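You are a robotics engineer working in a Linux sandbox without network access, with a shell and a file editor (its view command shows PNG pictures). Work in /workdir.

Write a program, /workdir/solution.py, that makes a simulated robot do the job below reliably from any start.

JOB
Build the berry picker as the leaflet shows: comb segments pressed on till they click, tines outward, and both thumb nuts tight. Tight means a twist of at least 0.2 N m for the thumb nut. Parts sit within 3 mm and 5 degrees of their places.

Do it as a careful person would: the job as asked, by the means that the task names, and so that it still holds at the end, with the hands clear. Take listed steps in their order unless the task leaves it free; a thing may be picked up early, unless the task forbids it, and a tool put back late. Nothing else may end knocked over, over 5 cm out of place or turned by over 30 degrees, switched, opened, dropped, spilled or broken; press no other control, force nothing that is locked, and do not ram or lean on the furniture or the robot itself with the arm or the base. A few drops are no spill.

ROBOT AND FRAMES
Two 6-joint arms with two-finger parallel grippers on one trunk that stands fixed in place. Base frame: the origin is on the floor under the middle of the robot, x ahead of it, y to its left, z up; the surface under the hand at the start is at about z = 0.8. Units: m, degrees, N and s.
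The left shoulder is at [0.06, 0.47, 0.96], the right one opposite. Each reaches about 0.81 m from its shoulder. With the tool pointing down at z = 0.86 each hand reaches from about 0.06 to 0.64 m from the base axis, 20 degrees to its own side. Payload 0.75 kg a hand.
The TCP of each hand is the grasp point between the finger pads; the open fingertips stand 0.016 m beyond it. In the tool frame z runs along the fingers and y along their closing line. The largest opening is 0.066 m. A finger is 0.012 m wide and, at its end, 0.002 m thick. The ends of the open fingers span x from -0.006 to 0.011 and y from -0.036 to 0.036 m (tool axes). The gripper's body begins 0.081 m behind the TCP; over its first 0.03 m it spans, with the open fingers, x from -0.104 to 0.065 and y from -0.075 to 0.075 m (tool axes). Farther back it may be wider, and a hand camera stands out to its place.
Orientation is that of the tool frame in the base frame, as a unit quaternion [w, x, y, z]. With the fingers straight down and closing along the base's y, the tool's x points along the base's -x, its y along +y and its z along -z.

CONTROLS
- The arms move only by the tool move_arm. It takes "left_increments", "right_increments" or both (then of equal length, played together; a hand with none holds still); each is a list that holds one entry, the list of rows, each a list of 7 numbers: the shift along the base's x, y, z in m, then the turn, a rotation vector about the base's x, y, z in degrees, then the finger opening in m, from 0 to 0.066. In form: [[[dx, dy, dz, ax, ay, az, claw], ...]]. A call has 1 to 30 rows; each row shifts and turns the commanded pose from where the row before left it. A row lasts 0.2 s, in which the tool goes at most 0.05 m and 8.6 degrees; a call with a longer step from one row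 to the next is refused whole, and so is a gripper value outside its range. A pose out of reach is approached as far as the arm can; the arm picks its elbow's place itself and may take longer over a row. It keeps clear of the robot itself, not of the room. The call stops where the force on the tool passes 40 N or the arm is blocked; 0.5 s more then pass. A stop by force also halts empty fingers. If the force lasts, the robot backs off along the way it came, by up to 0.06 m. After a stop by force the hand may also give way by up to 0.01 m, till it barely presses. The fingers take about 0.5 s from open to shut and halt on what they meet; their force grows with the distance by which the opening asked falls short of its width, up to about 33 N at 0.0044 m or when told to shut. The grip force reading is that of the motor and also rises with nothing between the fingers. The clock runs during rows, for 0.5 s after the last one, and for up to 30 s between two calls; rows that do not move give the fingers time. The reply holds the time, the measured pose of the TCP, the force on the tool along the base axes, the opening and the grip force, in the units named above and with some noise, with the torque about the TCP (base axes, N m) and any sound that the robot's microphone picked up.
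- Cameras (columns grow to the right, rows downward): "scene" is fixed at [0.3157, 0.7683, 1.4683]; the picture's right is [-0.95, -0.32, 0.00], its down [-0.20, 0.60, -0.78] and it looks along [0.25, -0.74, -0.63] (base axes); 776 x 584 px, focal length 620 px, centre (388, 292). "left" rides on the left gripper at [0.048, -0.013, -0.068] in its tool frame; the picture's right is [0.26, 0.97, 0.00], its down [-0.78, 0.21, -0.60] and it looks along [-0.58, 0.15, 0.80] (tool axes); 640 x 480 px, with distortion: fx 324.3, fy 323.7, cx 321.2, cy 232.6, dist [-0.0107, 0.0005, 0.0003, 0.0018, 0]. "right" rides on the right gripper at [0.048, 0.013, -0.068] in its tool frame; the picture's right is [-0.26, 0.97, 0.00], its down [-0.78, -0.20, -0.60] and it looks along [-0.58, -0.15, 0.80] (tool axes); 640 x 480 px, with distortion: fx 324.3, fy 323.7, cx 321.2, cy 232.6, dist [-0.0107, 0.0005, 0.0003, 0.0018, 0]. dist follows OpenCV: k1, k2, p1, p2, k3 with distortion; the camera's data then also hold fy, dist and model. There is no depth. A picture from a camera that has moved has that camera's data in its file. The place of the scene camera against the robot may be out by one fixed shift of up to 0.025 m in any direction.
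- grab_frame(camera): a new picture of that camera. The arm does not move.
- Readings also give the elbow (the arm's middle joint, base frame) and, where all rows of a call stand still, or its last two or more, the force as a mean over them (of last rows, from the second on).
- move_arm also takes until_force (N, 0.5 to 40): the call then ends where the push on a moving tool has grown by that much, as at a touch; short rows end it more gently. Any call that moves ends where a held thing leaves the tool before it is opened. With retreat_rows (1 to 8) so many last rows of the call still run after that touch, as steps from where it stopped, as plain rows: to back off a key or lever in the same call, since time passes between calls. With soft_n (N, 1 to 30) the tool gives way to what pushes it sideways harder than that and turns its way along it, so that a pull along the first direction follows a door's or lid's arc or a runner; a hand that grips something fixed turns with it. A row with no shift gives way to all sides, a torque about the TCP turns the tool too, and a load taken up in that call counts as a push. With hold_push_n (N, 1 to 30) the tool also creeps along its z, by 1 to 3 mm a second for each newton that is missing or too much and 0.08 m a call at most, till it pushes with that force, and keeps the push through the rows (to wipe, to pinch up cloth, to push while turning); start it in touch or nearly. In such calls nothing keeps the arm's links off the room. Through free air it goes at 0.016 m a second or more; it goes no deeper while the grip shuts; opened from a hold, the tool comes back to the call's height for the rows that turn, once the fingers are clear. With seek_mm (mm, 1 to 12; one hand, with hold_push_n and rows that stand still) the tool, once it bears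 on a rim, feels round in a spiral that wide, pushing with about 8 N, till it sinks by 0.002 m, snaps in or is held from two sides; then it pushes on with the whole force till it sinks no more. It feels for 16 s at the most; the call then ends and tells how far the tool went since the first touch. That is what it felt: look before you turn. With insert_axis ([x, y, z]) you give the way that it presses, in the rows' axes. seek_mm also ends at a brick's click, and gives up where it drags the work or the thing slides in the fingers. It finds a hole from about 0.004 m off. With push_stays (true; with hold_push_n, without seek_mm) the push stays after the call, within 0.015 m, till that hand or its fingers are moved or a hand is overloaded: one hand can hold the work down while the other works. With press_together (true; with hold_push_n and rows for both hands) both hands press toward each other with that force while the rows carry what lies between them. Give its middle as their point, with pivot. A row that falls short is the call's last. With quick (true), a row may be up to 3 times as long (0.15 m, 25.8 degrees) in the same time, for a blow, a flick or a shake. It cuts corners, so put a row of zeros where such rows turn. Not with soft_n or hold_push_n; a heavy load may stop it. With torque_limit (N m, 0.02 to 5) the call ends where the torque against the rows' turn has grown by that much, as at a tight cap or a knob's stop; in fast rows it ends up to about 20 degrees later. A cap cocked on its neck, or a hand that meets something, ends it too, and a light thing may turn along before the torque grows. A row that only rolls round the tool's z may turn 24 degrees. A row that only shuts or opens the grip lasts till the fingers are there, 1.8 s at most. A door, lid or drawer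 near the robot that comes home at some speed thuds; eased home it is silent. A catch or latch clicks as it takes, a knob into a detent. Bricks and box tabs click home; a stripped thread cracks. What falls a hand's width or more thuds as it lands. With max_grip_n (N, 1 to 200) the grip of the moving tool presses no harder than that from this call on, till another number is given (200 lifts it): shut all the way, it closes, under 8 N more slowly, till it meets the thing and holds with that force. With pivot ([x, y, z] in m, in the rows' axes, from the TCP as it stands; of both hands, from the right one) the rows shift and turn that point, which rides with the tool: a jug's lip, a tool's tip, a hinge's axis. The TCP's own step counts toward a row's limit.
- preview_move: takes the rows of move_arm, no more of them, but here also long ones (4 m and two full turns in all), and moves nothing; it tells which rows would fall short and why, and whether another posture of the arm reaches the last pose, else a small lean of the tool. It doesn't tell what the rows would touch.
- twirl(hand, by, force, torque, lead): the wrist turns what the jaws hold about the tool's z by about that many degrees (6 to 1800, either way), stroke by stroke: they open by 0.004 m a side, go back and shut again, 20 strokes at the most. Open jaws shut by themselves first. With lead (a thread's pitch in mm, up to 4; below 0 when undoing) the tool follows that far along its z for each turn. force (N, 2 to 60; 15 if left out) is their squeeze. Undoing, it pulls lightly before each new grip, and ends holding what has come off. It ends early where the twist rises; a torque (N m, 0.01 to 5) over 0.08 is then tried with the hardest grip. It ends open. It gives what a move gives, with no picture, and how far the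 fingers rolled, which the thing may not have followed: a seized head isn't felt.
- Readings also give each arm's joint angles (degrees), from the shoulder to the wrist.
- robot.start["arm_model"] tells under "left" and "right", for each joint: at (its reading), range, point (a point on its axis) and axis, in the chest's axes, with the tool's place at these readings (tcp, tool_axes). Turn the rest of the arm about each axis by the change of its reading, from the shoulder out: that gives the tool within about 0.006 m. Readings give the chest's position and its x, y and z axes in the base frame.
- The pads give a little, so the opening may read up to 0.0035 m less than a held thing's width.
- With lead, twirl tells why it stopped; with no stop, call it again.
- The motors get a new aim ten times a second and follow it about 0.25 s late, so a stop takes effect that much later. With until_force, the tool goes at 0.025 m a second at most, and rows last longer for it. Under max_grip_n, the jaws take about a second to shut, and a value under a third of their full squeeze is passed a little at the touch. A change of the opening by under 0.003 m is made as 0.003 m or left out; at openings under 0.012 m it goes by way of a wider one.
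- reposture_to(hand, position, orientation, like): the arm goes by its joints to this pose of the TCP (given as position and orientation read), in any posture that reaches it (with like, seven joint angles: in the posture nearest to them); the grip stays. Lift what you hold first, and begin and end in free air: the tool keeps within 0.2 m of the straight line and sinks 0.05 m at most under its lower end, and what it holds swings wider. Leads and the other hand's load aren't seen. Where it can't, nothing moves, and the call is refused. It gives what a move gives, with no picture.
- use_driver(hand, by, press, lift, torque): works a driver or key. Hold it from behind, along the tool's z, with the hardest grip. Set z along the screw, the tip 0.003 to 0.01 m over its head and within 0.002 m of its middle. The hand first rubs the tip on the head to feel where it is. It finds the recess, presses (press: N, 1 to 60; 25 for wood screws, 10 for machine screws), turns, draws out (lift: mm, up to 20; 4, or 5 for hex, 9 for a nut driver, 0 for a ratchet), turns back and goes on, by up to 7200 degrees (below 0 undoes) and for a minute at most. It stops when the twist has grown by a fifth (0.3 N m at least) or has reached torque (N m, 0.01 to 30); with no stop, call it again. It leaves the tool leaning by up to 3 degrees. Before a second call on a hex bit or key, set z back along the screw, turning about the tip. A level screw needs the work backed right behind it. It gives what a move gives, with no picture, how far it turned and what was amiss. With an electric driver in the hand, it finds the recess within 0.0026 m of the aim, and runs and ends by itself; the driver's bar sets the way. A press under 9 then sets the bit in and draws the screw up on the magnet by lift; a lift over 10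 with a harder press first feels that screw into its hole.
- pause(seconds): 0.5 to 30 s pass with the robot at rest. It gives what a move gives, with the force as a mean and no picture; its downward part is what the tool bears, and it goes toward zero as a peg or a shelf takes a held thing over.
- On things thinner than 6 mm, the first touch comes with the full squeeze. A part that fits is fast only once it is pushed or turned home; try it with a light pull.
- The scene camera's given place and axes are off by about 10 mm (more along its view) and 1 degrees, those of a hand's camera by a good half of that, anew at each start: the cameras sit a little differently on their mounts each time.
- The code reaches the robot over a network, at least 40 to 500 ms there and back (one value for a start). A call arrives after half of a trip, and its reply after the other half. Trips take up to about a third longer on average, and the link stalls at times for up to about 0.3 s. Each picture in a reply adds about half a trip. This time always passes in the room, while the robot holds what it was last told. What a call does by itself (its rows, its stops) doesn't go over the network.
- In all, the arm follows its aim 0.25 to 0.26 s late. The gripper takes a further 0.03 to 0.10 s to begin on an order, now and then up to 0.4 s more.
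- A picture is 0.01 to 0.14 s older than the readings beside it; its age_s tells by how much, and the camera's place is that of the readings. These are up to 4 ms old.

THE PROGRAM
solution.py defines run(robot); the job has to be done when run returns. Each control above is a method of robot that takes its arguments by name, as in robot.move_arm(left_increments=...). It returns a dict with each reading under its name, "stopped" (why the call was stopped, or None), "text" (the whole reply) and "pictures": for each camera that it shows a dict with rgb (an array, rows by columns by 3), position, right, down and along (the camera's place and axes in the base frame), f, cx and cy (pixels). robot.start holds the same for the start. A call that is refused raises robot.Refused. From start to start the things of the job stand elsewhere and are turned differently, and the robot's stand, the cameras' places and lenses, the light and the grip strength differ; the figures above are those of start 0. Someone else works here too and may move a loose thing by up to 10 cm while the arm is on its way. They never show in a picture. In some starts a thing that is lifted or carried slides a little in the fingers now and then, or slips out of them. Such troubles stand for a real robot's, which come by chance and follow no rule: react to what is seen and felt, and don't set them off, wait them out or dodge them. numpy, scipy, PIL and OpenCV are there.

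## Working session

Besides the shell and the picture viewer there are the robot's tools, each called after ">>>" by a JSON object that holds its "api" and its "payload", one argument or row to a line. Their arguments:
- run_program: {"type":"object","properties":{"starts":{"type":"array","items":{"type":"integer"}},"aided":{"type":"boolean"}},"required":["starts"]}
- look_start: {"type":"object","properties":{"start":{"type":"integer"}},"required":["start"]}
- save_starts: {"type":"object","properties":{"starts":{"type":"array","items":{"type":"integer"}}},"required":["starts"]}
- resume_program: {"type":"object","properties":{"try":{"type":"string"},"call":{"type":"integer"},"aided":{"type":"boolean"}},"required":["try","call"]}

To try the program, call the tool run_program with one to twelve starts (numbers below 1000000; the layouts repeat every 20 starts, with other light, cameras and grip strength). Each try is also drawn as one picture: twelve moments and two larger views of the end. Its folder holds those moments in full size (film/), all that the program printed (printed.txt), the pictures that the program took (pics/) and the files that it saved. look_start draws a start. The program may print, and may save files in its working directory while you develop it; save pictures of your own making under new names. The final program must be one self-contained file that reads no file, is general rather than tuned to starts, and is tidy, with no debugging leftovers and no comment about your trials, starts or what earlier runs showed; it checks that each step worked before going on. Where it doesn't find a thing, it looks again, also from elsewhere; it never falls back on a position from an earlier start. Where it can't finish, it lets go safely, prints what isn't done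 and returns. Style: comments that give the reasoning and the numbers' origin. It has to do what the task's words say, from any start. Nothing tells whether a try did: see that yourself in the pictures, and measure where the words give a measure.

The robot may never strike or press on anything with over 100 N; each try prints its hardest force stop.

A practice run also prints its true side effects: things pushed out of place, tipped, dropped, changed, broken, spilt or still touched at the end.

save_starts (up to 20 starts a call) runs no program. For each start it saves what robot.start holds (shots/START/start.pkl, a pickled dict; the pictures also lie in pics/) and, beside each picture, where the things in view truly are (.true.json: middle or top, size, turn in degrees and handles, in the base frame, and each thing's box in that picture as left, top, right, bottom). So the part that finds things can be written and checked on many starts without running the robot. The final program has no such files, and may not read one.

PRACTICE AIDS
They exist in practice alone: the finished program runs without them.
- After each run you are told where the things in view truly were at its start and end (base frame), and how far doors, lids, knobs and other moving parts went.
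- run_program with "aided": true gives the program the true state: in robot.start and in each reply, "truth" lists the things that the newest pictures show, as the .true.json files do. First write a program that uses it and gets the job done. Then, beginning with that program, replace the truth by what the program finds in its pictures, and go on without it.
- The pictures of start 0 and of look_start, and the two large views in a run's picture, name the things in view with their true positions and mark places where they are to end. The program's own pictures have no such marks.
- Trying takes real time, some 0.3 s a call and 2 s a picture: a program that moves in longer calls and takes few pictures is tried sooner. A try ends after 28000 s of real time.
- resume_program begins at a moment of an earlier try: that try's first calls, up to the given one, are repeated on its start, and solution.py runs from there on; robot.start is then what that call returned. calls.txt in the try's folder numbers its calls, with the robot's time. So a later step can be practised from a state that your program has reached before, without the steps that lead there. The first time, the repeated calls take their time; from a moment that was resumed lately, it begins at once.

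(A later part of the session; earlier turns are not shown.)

View /workdir/w/a.png

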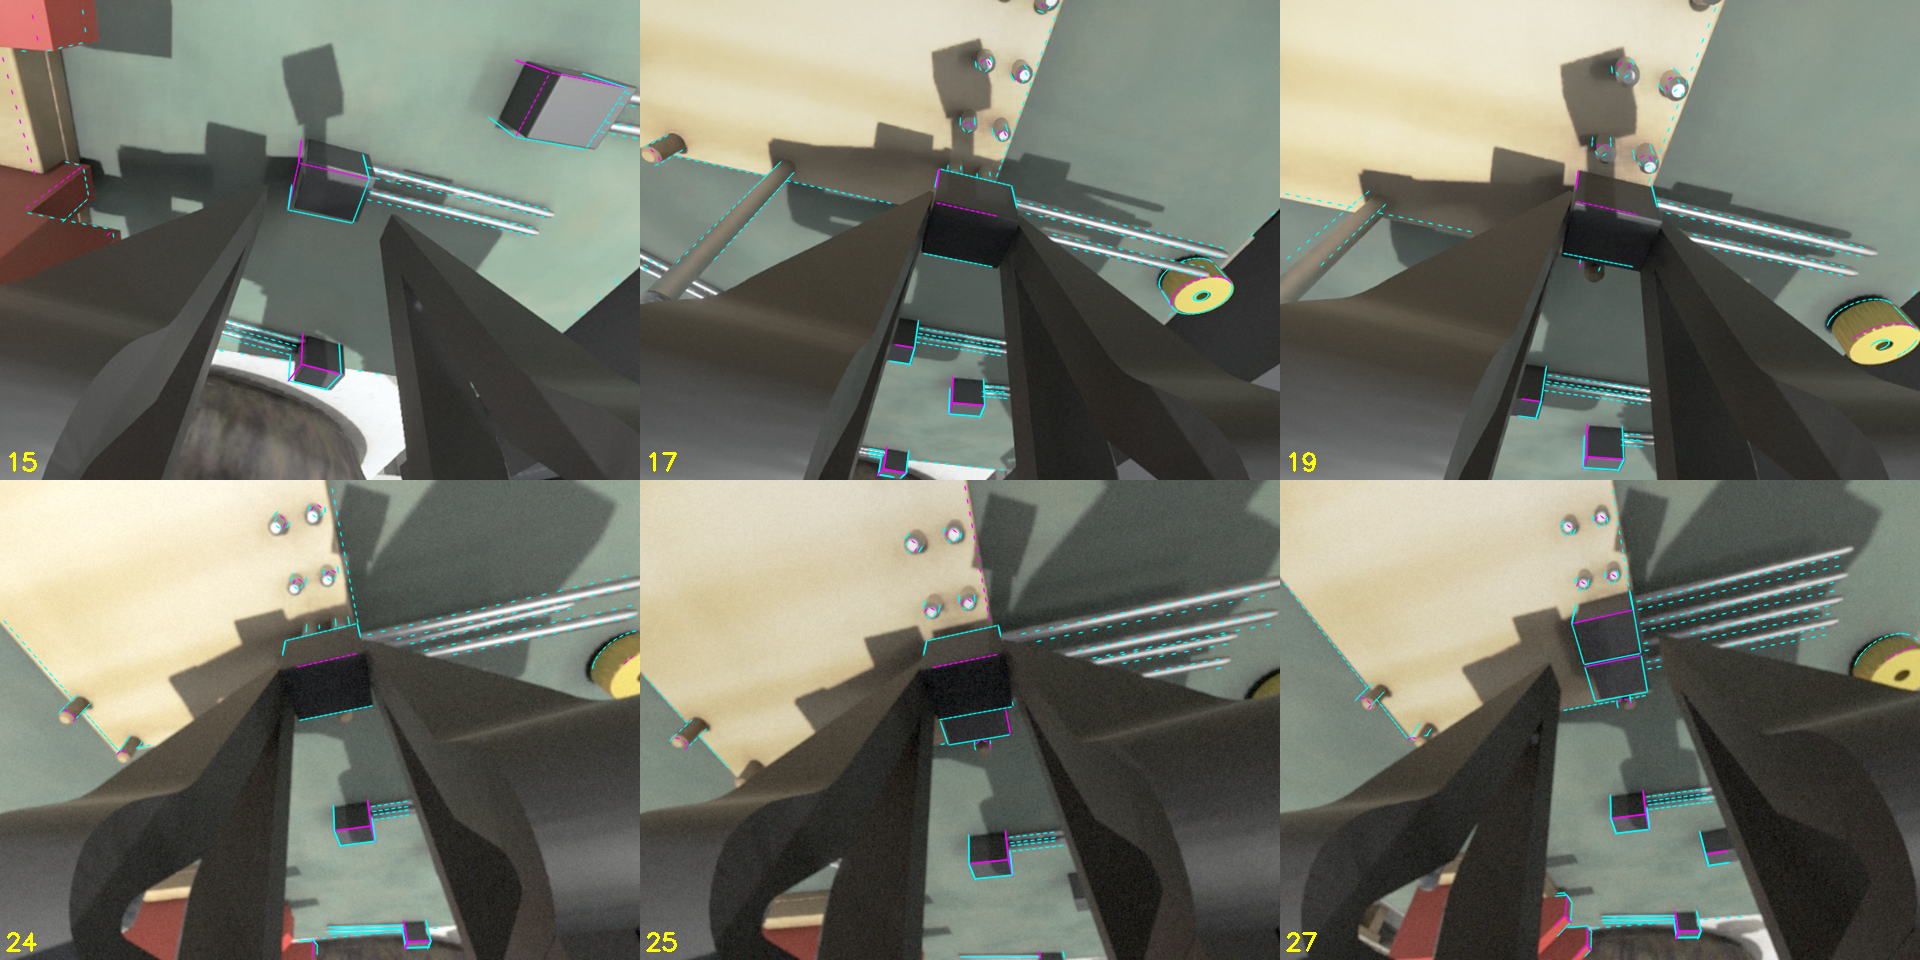

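```bash
cd /workdir; ls; wc -l src/* w/*.py
```

```text
pics
runs
shots
solution.py
src
start0
w
    90 src/a_geom.py
   139 src/b_shape.py
   196 src/c_pic.py
   140 src/c_zparts.py
   265 src/d_arm.py
   229 src/e_plan.py
    88 src/g_bench.py
   153 src/h_act.py
    32 w/ba.py
    54 w/base.py
    68 w/dev.py
    21 w/eng.py
    26 w/kin.py
    19 w/lay.py
    59 w/models0.py
     9 w/mont.py
    16 w/pnp.py
    25 w/pv.py
    62 w/r1.py
    59 w/r2.py
    15 w/r3.py
    19 w/t1.py
    29 w/t10.py
    43 w/t11.py
    14 w/t12.py
    20 w/t13.py
    14 w/t14.py
     8 w/t15.py
    16 w/t16.py
    14 w/t17.py
    33 w/t18.py
    14 w/t19.py
    17 w/t2.py
    28 w/t3.py
     9 w/t4.py
    12 w/t5.py
    19 w/t6.py
    18 w/t7.py
    23 w/t8.py
    24 w/t9.py
    32 w/x1.py
  2171 total
```

```bash
cd /workdir; cat src/a_geom.py src/b_shape.py src/c_pic.py
```

```text
import functools
import itertools

import cv2
import numpy as np
from scipy.spatial import ConvexHull
from scipy.spatial.transform import Rotation

# ---------------------------------------------------------------------------
# Poses are 4 x 4 matrices; lengths in m and angles in rad unless a name or
# a factor (MM, DEG) says otherwise.
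# ---------------------------------------------------------------------------
MM = 1e-3
DEG = np.pi / 180
X, Y, Z = np.eye(3)


def rot(vector):
    return cv2.Rodrigues(np.asarray(vector, float))[0]


def rotvec(matrix):
    return Rotation.from_matrix(matrix[:3, :3]).as_rotvec()


def pose(at=(0, 0, 0), turn=None):
    T = np.eye(4)
    T[:3, 3] = at
    if turn is not None:
        T[:3, :3] = turn
    return T


def flat(x, y, z, yaw=0.0):
    return pose((x, y, z), rot(Z * yaw))


def inv(T):
    return pose(-T[:3, :3].T @ T[:3, 3], T[:3, :3].T)


def apply(T, points):
    return np.asarray(points) @ T[:3, :3].T + T[:3, 3]


def shifted(T, by):
    moved = T.copy()
    moved[..., :3, 3] += by
    return moved


def nudge(T, step):
    """T shifted by step[:3] and turned by step[3:], both in its own axes."""
    return T @ pose(step[:3], rot(step[3:]))


def between(A, B):
    """The step with which nudge takes A to B."""
    D = inv(A) @ B
    return np.r_[D[:3, 3], rotvec(D)]


def adjoint(T):
    """Turns a small step in T's own axes into the same step in T's parent frame."""
    A = np.zeros((6, 6))
    A[:3, :3] = A[3:, 3:] = T[:3, :3]
    A[:3, 3:] = np.cross(T[:3, 3], T[:3, :3].T).T
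    return A


def yaw_of(T):
    return np.arctan2(T[1, 0] - T[0, 1], T[0, 0] + T[1, 1])


def tilt_of(T):
    return np.arccos(np.clip(T[2, 2], -1, 1))


def wrap(angle):
    return (angle + np.pi) % (2 * np.pi) - np.pi


def unit(v):
    return v / np.maximum(np.linalg.norm(v, axis=-1, keepdims=True), 1e-12)


def spread(shift_mm, turn_deg):
    """Covariance of a pose from the standard deviations of its six numbers."""
    return np.diag(np.r_[np.ones(3) * shift_mm * MM, np.ones(3) * turn_deg * DEG] ** 2)


# ---------------------------------------------------------------------------
# Models of the parts: points along their edges, and convex solids that hide
# edges from a camera and that the hand has to keep clear of.
# ---------------------------------------------------------------------------
WOOD, RED, YELLOW, BLACK, METAL, HOLE, BOARD = range(7)


class Shape:
    """Built in mm, kept in m."""

    def __init__(self):
        self.rows, self.solids, self.corners = [], [], []

    def edge(self, a, b, n1, n2, stuff, pitch=3.0, radius=0.0, count=None):
        """An edge between faces with normals n1 and n2, or (radius) a round bar's flank."""
        a, b = np.array(a, float), np.array(b, float)
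        count = count or max(2, int(round(np.linalg.norm(b - a) / pitch)))
        for s in (np.arange(count) + 0.7) / (count + 0.4):
            self.rows.append([*(a + s * (b - a)) * MM, *unit(b - a), *n1, *n2, radius * MM, stuff])

    def ring(self, centre, axis, radius, stuff, count=12):
        """A rim: of a cylinder's end that faces along axis, or of a hole."""
        u = unit(np.cross(axis, X if abs(axis[0]) < 0.9 else Y))
        for angle in (np.arange(count) + 0.5) * 2 * np.pi / count:
            out = rot(np.array(axis) * angle) @ u
            self.rows.append([*(centre + radius * out) * MM, *np.cross(axis, out), *axis,
                              *(axis if stuff == HOLE else out), 0, stuff])
            if stuff == HOLE:
                self.rows[-1][9:12] = out

    def solid(self, outline, axis, low, high):
        """A convex prism; outline runs anticlockwise round the axis (0, 1 or 2)."""
        u, v, w = np.roll(np.eye(3), -axis - 1, axis=0)
        ring = np.array(outline, float) @ [u, v]
        normals = unit(np.cross(np.roll(ring, -1, axis=0) - ring, w))
        self.solids.append((np.vstack([normals, w, -w]),
                            np.r_[(normals * ring).sum(1), high, -low] * MM))
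        self.corners.append(np.vstack([ring + low * w, ring + high * w]) * MM)

    def prism(self, outline, axis, low, high, stuff, pieces=None, pitch=3.0):
        """A prism with its edges; pieces splits an outline that is not convex."""
        u, v, w = np.roll(np.eye(3), -axis - 1, axis=0)
        ring = np.array(outline, float) @ [u, v]
        normals = unit(np.cross(np.roll(ring, -1, axis=0) - ring, w))
        for i, (a, b) in enumerate(zip(ring, np.roll(ring, -1, axis=0))):
            self.edge(a + low * w, b + low * w, normals[i], -w, stuff, pitch)
            self.edge(a + high * w, b + high * w, normals[i], w, stuff, pitch)
            if np.cross(normals[i - 1], normals[i]) @ w > 0:
                self.edge(a + low * w, a + high * w, normals[i - 1], normals[i], stuff, pitch)
        for piece in pieces or [outline]:
            self.solid(piece, axis, low, high)

    def box(self, xs, ys, zs, stuff, pitch=3.0):
        outline = [(xs[0], ys[0]), (xs[1], ys[0]), (xs[1], ys[1]), (xs[0], ys[1])]
        self.prism(outline, 2, *zs, stuff, pitch=pitch)

    def bar(self, centre, axis, low, high, radius, stuff, pitch=3.0, cone=0.0):
        """A round bar along an axis; its last stretch of length cone tapers."""
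        u, v, w = np.roll(np.eye(3), -axis - 1, axis=0)
        c = centre[0] * u + centre[1] * v
        for side in (-1, 1):
            self.edge(c + low * w, c + (high - cone) * w, w, w, stuff, pitch, side * radius)
        angles = np.arange(8) * np.pi / 4
        self.solid(np.c_[np.cos(angles), np.sin(angles)] * radius + centre, axis, low, high)

    def lump(self, corners, stuff, pitch=3.0):
        """The convex body round some corners."""
        corners = np.array(corners, float)
        hull = ConvexHull(corners)
        normals = hull.equations[:, :3]
        for i, k in itertools.product(range(len(normals)), range(3)):
            j = hull.neighbors[i, k]
            if i < j and normals[i] @ normals[j] < 0.95:
                self.edge(*corners[np.delete(hull.simplices[i], k)], normals[i], normals[j], stuff, pitch)
        self.solids.append((normals, -hull.equations[:, 3] * MM))
        self.corners.append(corners * MM)

    def add(self, other, T):
        rows = np.array(other.rows)
        turned = (rows[:, :12].reshape(-1, 4, 3) @ T[:3, :3].T).reshape(-1, 12)
        turned[:, :3] += T[:3, 3]
        self.rows += np.c_[turned, rows[:, 12:]].tolist()
        self.solids += [(n @ T[:3, :3].T, b + n @ T[:3, :3].T @ T[:3, 3]) for n, b in other.solids]
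        self.corners += [apply(T, c) for c in other.corners]

    def done(self):
        rows = np.array(self.rows)
        self.points, self.tangents = rows[:, 0:3], rows[:, 3:6]
        self.n1, self.n2, self.radius = rows[:, 6:9], rows[:, 9:12], rows[:, 12]
        self.stuff = rows[:, 13].astype(int)
        # All solids get the same number of faces, so that they are tested in one go.
        most = max(len(b) for _, b in self.solids)
        self.faces = np.array([np.resize(n, (most, 3)) for n, _ in self.solids])
        self.offsets = np.array([np.resize(b, most) for _, b in self.solids])
        self.hull = np.vstack(self.corners)
        self.probes = np.vstack([self.hull, (self.points + np.cross(self.tangents, (0.6, 0.64, 0.48))
                                             * self.radius[:, None])[::2]])
        self.low, self.high = self.hull.min(0), self.hull.max(0)
        self.middle, self.span = (self.low + self.high) / 2, np.linalg.norm(self.high - self.low) / 2
        return self

    def outline(self, eye):
        """Edge points as seen from eye: place, way out of the part, and whether
        the point is on the outline (else on a crease) and faces the eye at all."""
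        view = unit(eye - self.points)
        across = unit(np.cross(self.tangents, view))
        points = self.points + across * self.radius[:, None]
        f1, f2 = (self.n1 * view).sum(1), (self.n2 * view).sum(1)
        is_round, is_hole = self.radius != 0, self.stuff == HOLE
        out = np.where(is_round[:, None], across * np.sign(self.radius)[:, None], self.n1 + self.n2)
        out[is_hole] = self.n2[is_hole]
        rim = is_round | is_hole | (np.minimum(f1, f2) < 0)
        seen = np.where(is_hole, f1 > 0.3, is_round | (np.maximum(f1, f2) > 0.03))
        return points, across * np.sign((across * out).sum(1))[:, None], rim, seen

    def hides(self, points, eye, slack=0.3 * MM):
        """Which of the lines from points to eye pass through the part."""
        start = np.einsum('sfk,nk->nsf', self.faces, points) - self.offsets + slack
        end = self.faces @ eye - self.offsets + slack
        with np.errstate(divide='ignore', invalid='ignore'):
            cross = start / (start - end)
        enter = np.where(start > 0, np.where(end < 0, cross, 2.0), 0.0).max(2)
        leave = np.where((start <= 0) & (end > 0), cross, 1.0).min(2)
        return (enter < leave).any(1)

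    def distance(self, points, far):
        """About how far the nearest of the points lies outside the part, up to far."""
        points = points[((points > self.low - far) & (points < self.high + far)).all(1)]
        return (self.faces @ points.T - self.offsets[..., None]).max(1).min(initial=far)


def clearance(a, A, b, B, far=20 * MM):
    """About how far shape a at pose A is from shape b at pose B, up to far."""
    D = inv(A) @ B
    if np.linalg.norm(apply(D, b.middle) - a.middle) > a.span + b.span + far:
        return far
    return min(a.distance(apply(D, b.probes), far), b.distance(apply(inv(D), a.probes), far))


# ---------------------------------------------------------------------------
# Pictures, and fitting a model's edges to them.
# ---------------------------------------------------------------------------
class Picture:
    def __init__(self, data):
        self.rgb = np.asarray(data['rgb']).astype(np.float32)
        self.smooth = cv2.GaussianBlur(self.rgb, (0, 0), 0.6)
        self.f = np.array([data['f'], data.get('fy', data['f'])])
        self.centre = np.array([data['cx'], data['cy']])
        self.dist = np.array(data.get('dist', np.zeros(5)), float)
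        u, _, vt = np.linalg.svd(np.c_[data['right'], data['down'], data['along']])
        self.told = pose(data['position'], u @ vt)
        self.free = np.ones(self.rgb.shape[:2], bool)

    def project(self, points):
        """Pixels of points that are given in the camera's axes."""
        xy = points[..., :2] / np.maximum(points[..., 2:], 5 * MM)
        x, y = np.moveaxis(np.clip(xy, -2, 2), -1, 0)
        k1, k2, p1, p2, k3 = self.dist
        r2 = x * x + y * y
        k = 1 + r2 * (k1 + r2 * (k2 + r2 * k3))
        return np.stack([x * k + 2 * p1 * x * y + p2 * (r2 + 2 * x * x),
                         y * k + 2 * p2 * x * y + p1 * (r2 + 2 * y * y)], -1) * self.f + self.centre

    def rays(self, pixels):
        matrix = np.array([[self.f[0], 0, self.centre[0]], [0, self.f[1], self.centre[1]], [0, 0, 1]])
        xy = cv2.undistortPoints(np.array(pixels, float).reshape(-1, 1, 2), matrix, self.dist)[:, 0]
        return np.c_[xy, np.ones(len(xy))]

    def shows(self, pixels, border=3):
        height, width = self.free.shape
        u, v = np.moveaxis(np.round(pixels).astype(int), -1, 0)
        inside = (u >= border) & (u < width - border) & (v >= border) & (v < height - border)
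        return inside & self.free[v.clip(0, height - 1), u.clip(0, width - 1)]

    def sample(self, pixels):
        pixels = pixels.astype(np.float32)
        return cv2.remap(self.smooth, pixels[..., 0], pixels[..., 1], cv2.INTER_CUBIC,
                         borderMode=cv2.BORDER_REPLICATE)


def hues(rgb):
    """log(R/G) and log(G/B), which a shadow leaves alone; the 12 calms the noise in the dark."""
    logs = np.log(np.maximum(rgb, 0) + 12)
    return logs[..., 0] - logs[..., 1], logs[..., 1] - logs[..., 2], logs.mean(-1)


def soft(value, low, high):
    return np.clip((value - low) / (high - low), 0, 1)


def likeness(stuff, inner, outer):
    """How well (0.1 to 1) the colours on the two sides of an outline suit the part's stuff."""
    (u1, v1, l1), (u0, v0, l0) = hues(inner), hues(outer)
    suits = np.choose(stuff[:, None], [
        soft(u1 - u0 + 0.3 * (v1 - v0), -0.02, 0.1) * soft(u1, 0.6, 0.4),    # wood
        soft(u1 - u0, 0.03, 0.25) * soft(u1, 0.15, 0.35),                    # red
        soft(v1 - v0, 0.03, 0.2) * soft(v1, 0.15, 0.35),                     # yellow, brass
        soft(inner.max(-1), 200, 150) * (0.5 + 0.5 * soft(l0 - l1, -0.1, 0.1)),    # black
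        np.ones_like(u1),                                                    # metal mirrors anything
        soft(l0 - l1, 0.0, 0.2),                                             # hole
        soft(u0 - u1, 0.0, 0.08)])                                           # green board
    return 0.1 + 0.9 * suits


def visible_edges(picture, shape, T, others=()):
    """The model's edge points that the picture can show, for the model at T in the camera's axes.
    others are (shape, pose in the camera's axes) of things that may stand in the way."""
    eye = inv(T)[:3, 3]
    points, out, rim, seen = shape.outline(eye)
    in_camera = apply(T, points)
    pixels = picture.project(in_camera)
    keep = np.flatnonzero(seen & picture.shows(pixels) & (in_camera[:, 2] > 15 * MM))
    keep = keep[~shape.hides(points[keep], eye)]
    for other, U in others:
        back = inv(U)
        keep = keep[~other.hides(apply(back, in_camera[keep]), back[:3, 3], slack=-0.5 * MM)]
    along = picture.project(apply(T, points[keep] + shape.tangents[keep] * 0.2 * MM)) - pixels[keep]
    normal = unit(along)[:, ::-1] * (1, -1)
    outward = picture.project(apply(T, points[keep] + out[keep] * 0.2 * MM)) - pixels[keep]
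    normal *= np.where((normal * outward).sum(1) < 0, -1, 1)[:, None]
    return keep, points[keep], pixels[keep], normal, rim[keep]


def edge_profiles(picture, pixels, normal, stuff, rim, reach):
    """Along each point's normal, at whole pixels from -reach to reach: how much there is an
    edge (0 to 1, only at the steepest places), and where exactly it lies."""
    steps = np.arange(-reach - 3, reach + 4)
    line = pixels[:, None] + normal[:, None] * steps[:, None]
    aside = normal[:, None, ::-1] * (1.2, -1.2)
    before, here, after = (picture.sample(line + k * aside) for k in (-1, 0, 1))
    colour = (before + here + after) / 3
    slope = np.linalg.norm(colour[:, 2:] - colour[:, :-2], axis=2) / 2
    left, middle, right = slope[:, 1:-3], slope[:, 2:-2], slope[:, 3:-1]
    peak = (middle > left) & (middle >= right) & picture.shows(line[:, 3:-3], 2)
    where = steps[3:-3] + np.clip(0.5 * (left - right) / np.minimum(left - 2 * middle + right, -1e-6), -0.5, 0.5)
    # An edge that crosses the model's edge at an angle is not that edge.
    skew = np.linalg.norm(after - before, axis=2)[:, 3:-3] / 2.4
    contrast = middle / (2.0 + 0.03 * colour[:, 3:-3].mean(2))
    worth = peak * contrast ** 2 / (1 + contrast ** 2) * soft(skew / (middle + 1), 0.7, 0.3)
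    suits = likeness(stuff, colour[:, 1:-5], colour[:, 5:-1])
    return worth * np.where(rim[:, None], suits, 0.7), where


def pixel_slopes(picture, T, points, normal):
    """How far each edge point moves along its normal for a small step of T."""
    p = apply(T, points)
    n = normal * picture.f
    g = np.c_[n, -(n * p[:, :2]).sum(1) / p[:, 2]] / p[:, 2:] @ T[:3, :3]
    return np.c_[g, np.cross(points, g)]


class Fit:
    """A model's pose in the camera's axes (T), what the picture alone tells about it (info,
    with pull, the gradient at T), the covariance with the guess counted in, the share of the
    edge points that were met (score) and how many there are."""

    def __init__(self, T, info, pull, covariance, score, count):
        self.T, self.info, self.pull, self.covariance = T, info, pull, covariance
        self.score, self.count = score, count


# Edges are found to about 0.4 px, but neighbours err alike; so each counts as 1.2 px.
EDGE_NOISE = 1.2


def refine(picture, shape, T, guess, covariance, others=(), widths=(3.0, 1.8, 1.1, 0.8)):
    """Draws the model from T onto the nearest edges, ever more narrowly."""
    prior = np.linalg.inv(covariance)
    for width in widths:
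        keep, points, pixels, normal, rim = visible_edges(picture, shape, T, others)
        if len(keep) < 8:
            return Fit(guess, np.zeros((6, 6)), np.zeros(6), covariance, 0.0, len(keep))
        worth, where = edge_profiles(picture, pixels, normal, shape.stuff[keep], rim, int(2.5 * width) + 1)
        J = pixel_slopes(picture, T, points, normal)
        gone, step = between(guess, T), np.zeros(6)
        for _ in range(5):
            miss = where - (J @ step)[:, None]
            share = worth * np.exp(-0.5 * (miss / width) ** 2)
            met = share.max(1)
            share /= share.sum(1, keepdims=True) + 0.15
            info = (J.T * share.sum(1)) @ J / EDGE_NOISE ** 2
            pull = J.T @ (share * miss).sum(1) / EDGE_NOISE ** 2
            change = np.linalg.solve(info + prior, pull - prior @ (gone + step))
            step += change
        T = nudge(T, step)
    return Fit(T, info, pull - info @ change, np.linalg.inv(info + prior), met.mean(), len(keep))


def fit(picture, shape, guess, covariance, others=(), tries=3):
    """The best pose near a guess. Many poses that the guess allows are scored against the edge
    profiles, the best ones are bred on, and the winners are refined."""
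    keep, points, pixels, normal, rim = visible_edges(picture, shape, guess, others)
    if len(keep) < 8:
        return Fit(guess, np.zeros((6, 6)), np.zeros(6), covariance, 0.0, len(keep))
    rng = np.random.default_rng(len(keep))
    some = rng.permutation(len(keep))[:260]
    root = np.linalg.cholesky(covariance)
    J = pixel_slopes(picture, guess, points[some], normal[some]) @ root
    reach = int(np.clip(2.8 * np.percentile(np.linalg.norm(J, axis=1), 85), 5, 70))
    worth, _ = edge_profiles(picture, pixels[some], normal[some], shape.stuff[keep[some]], rim[some], reach)
    # In these axes the guess is a unit ball, and gain tells the pixels moved for a unit step.
    _, gain, axes = np.linalg.svd(J / np.sqrt(len(some)), full_matrices=False)
    J, root = J @ axes.T, root @ axes.T
    offsets = np.arange(-reach, reach + 1)
    rows = np.arange(len(some))
    crowd = rng.normal(size=(2500, 6)) * np.where(gain > 2, 1.2, 0.3)
    for width in (4.0, 3.0, 2.2, 1.6, 1.2):
        bell = np.exp(-0.5 * (np.arange(-10, 11) / width) ** 2)
        padded = np.pad(worth, ((0, 0), (10, 10)))
        near = np.max([padded[:, i:i + len(offsets)] * b for i, b in enumerate(bell) if b > 0.05], axis=0)
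        near[:, [0, -1]] = 0
        cells = np.clip(np.rint(crowd @ J.T).astype(int) + reach, 0, 2 * reach)
        scores = near[rows, cells].mean(1) - 0.004 * (crowd ** 2).sum(1)
        best = distinct(crowd[np.argsort(-scores)[:300]], gain, 1.5 * width, 10)
        jitter = rng.normal(size=(len(best), 90, 6)) * np.minimum(0.5 * width / gain, 0.5)
        jitter[:, 0] = 0
        crowd = (best[:, None] + jitter).reshape(-1, 6)
    fits = [refine(picture, shape, nudge(guess, root @ c), guess, covariance, others)
            for c in distinct(best, gain, 3.0, tries)]
    return max(fits, key=lambda f: f.score - 0.004 * surprise(between(guess, f.T), covariance))


def distinct(crowd, gain, pixels, most):
    """The first few of the crowd that lie that many pixels from each other."""
    kept = []
    while len(crowd) and len(kept) < most:
        kept.append(crowd[0])
        crowd = crowd[np.linalg.norm((crowd - crowd[0]) * gain, axis=1) > pixels]
    return np.array(kept)


def surprise(step, covariance):
    return step @ np.linalg.solve(covariance, step)
```

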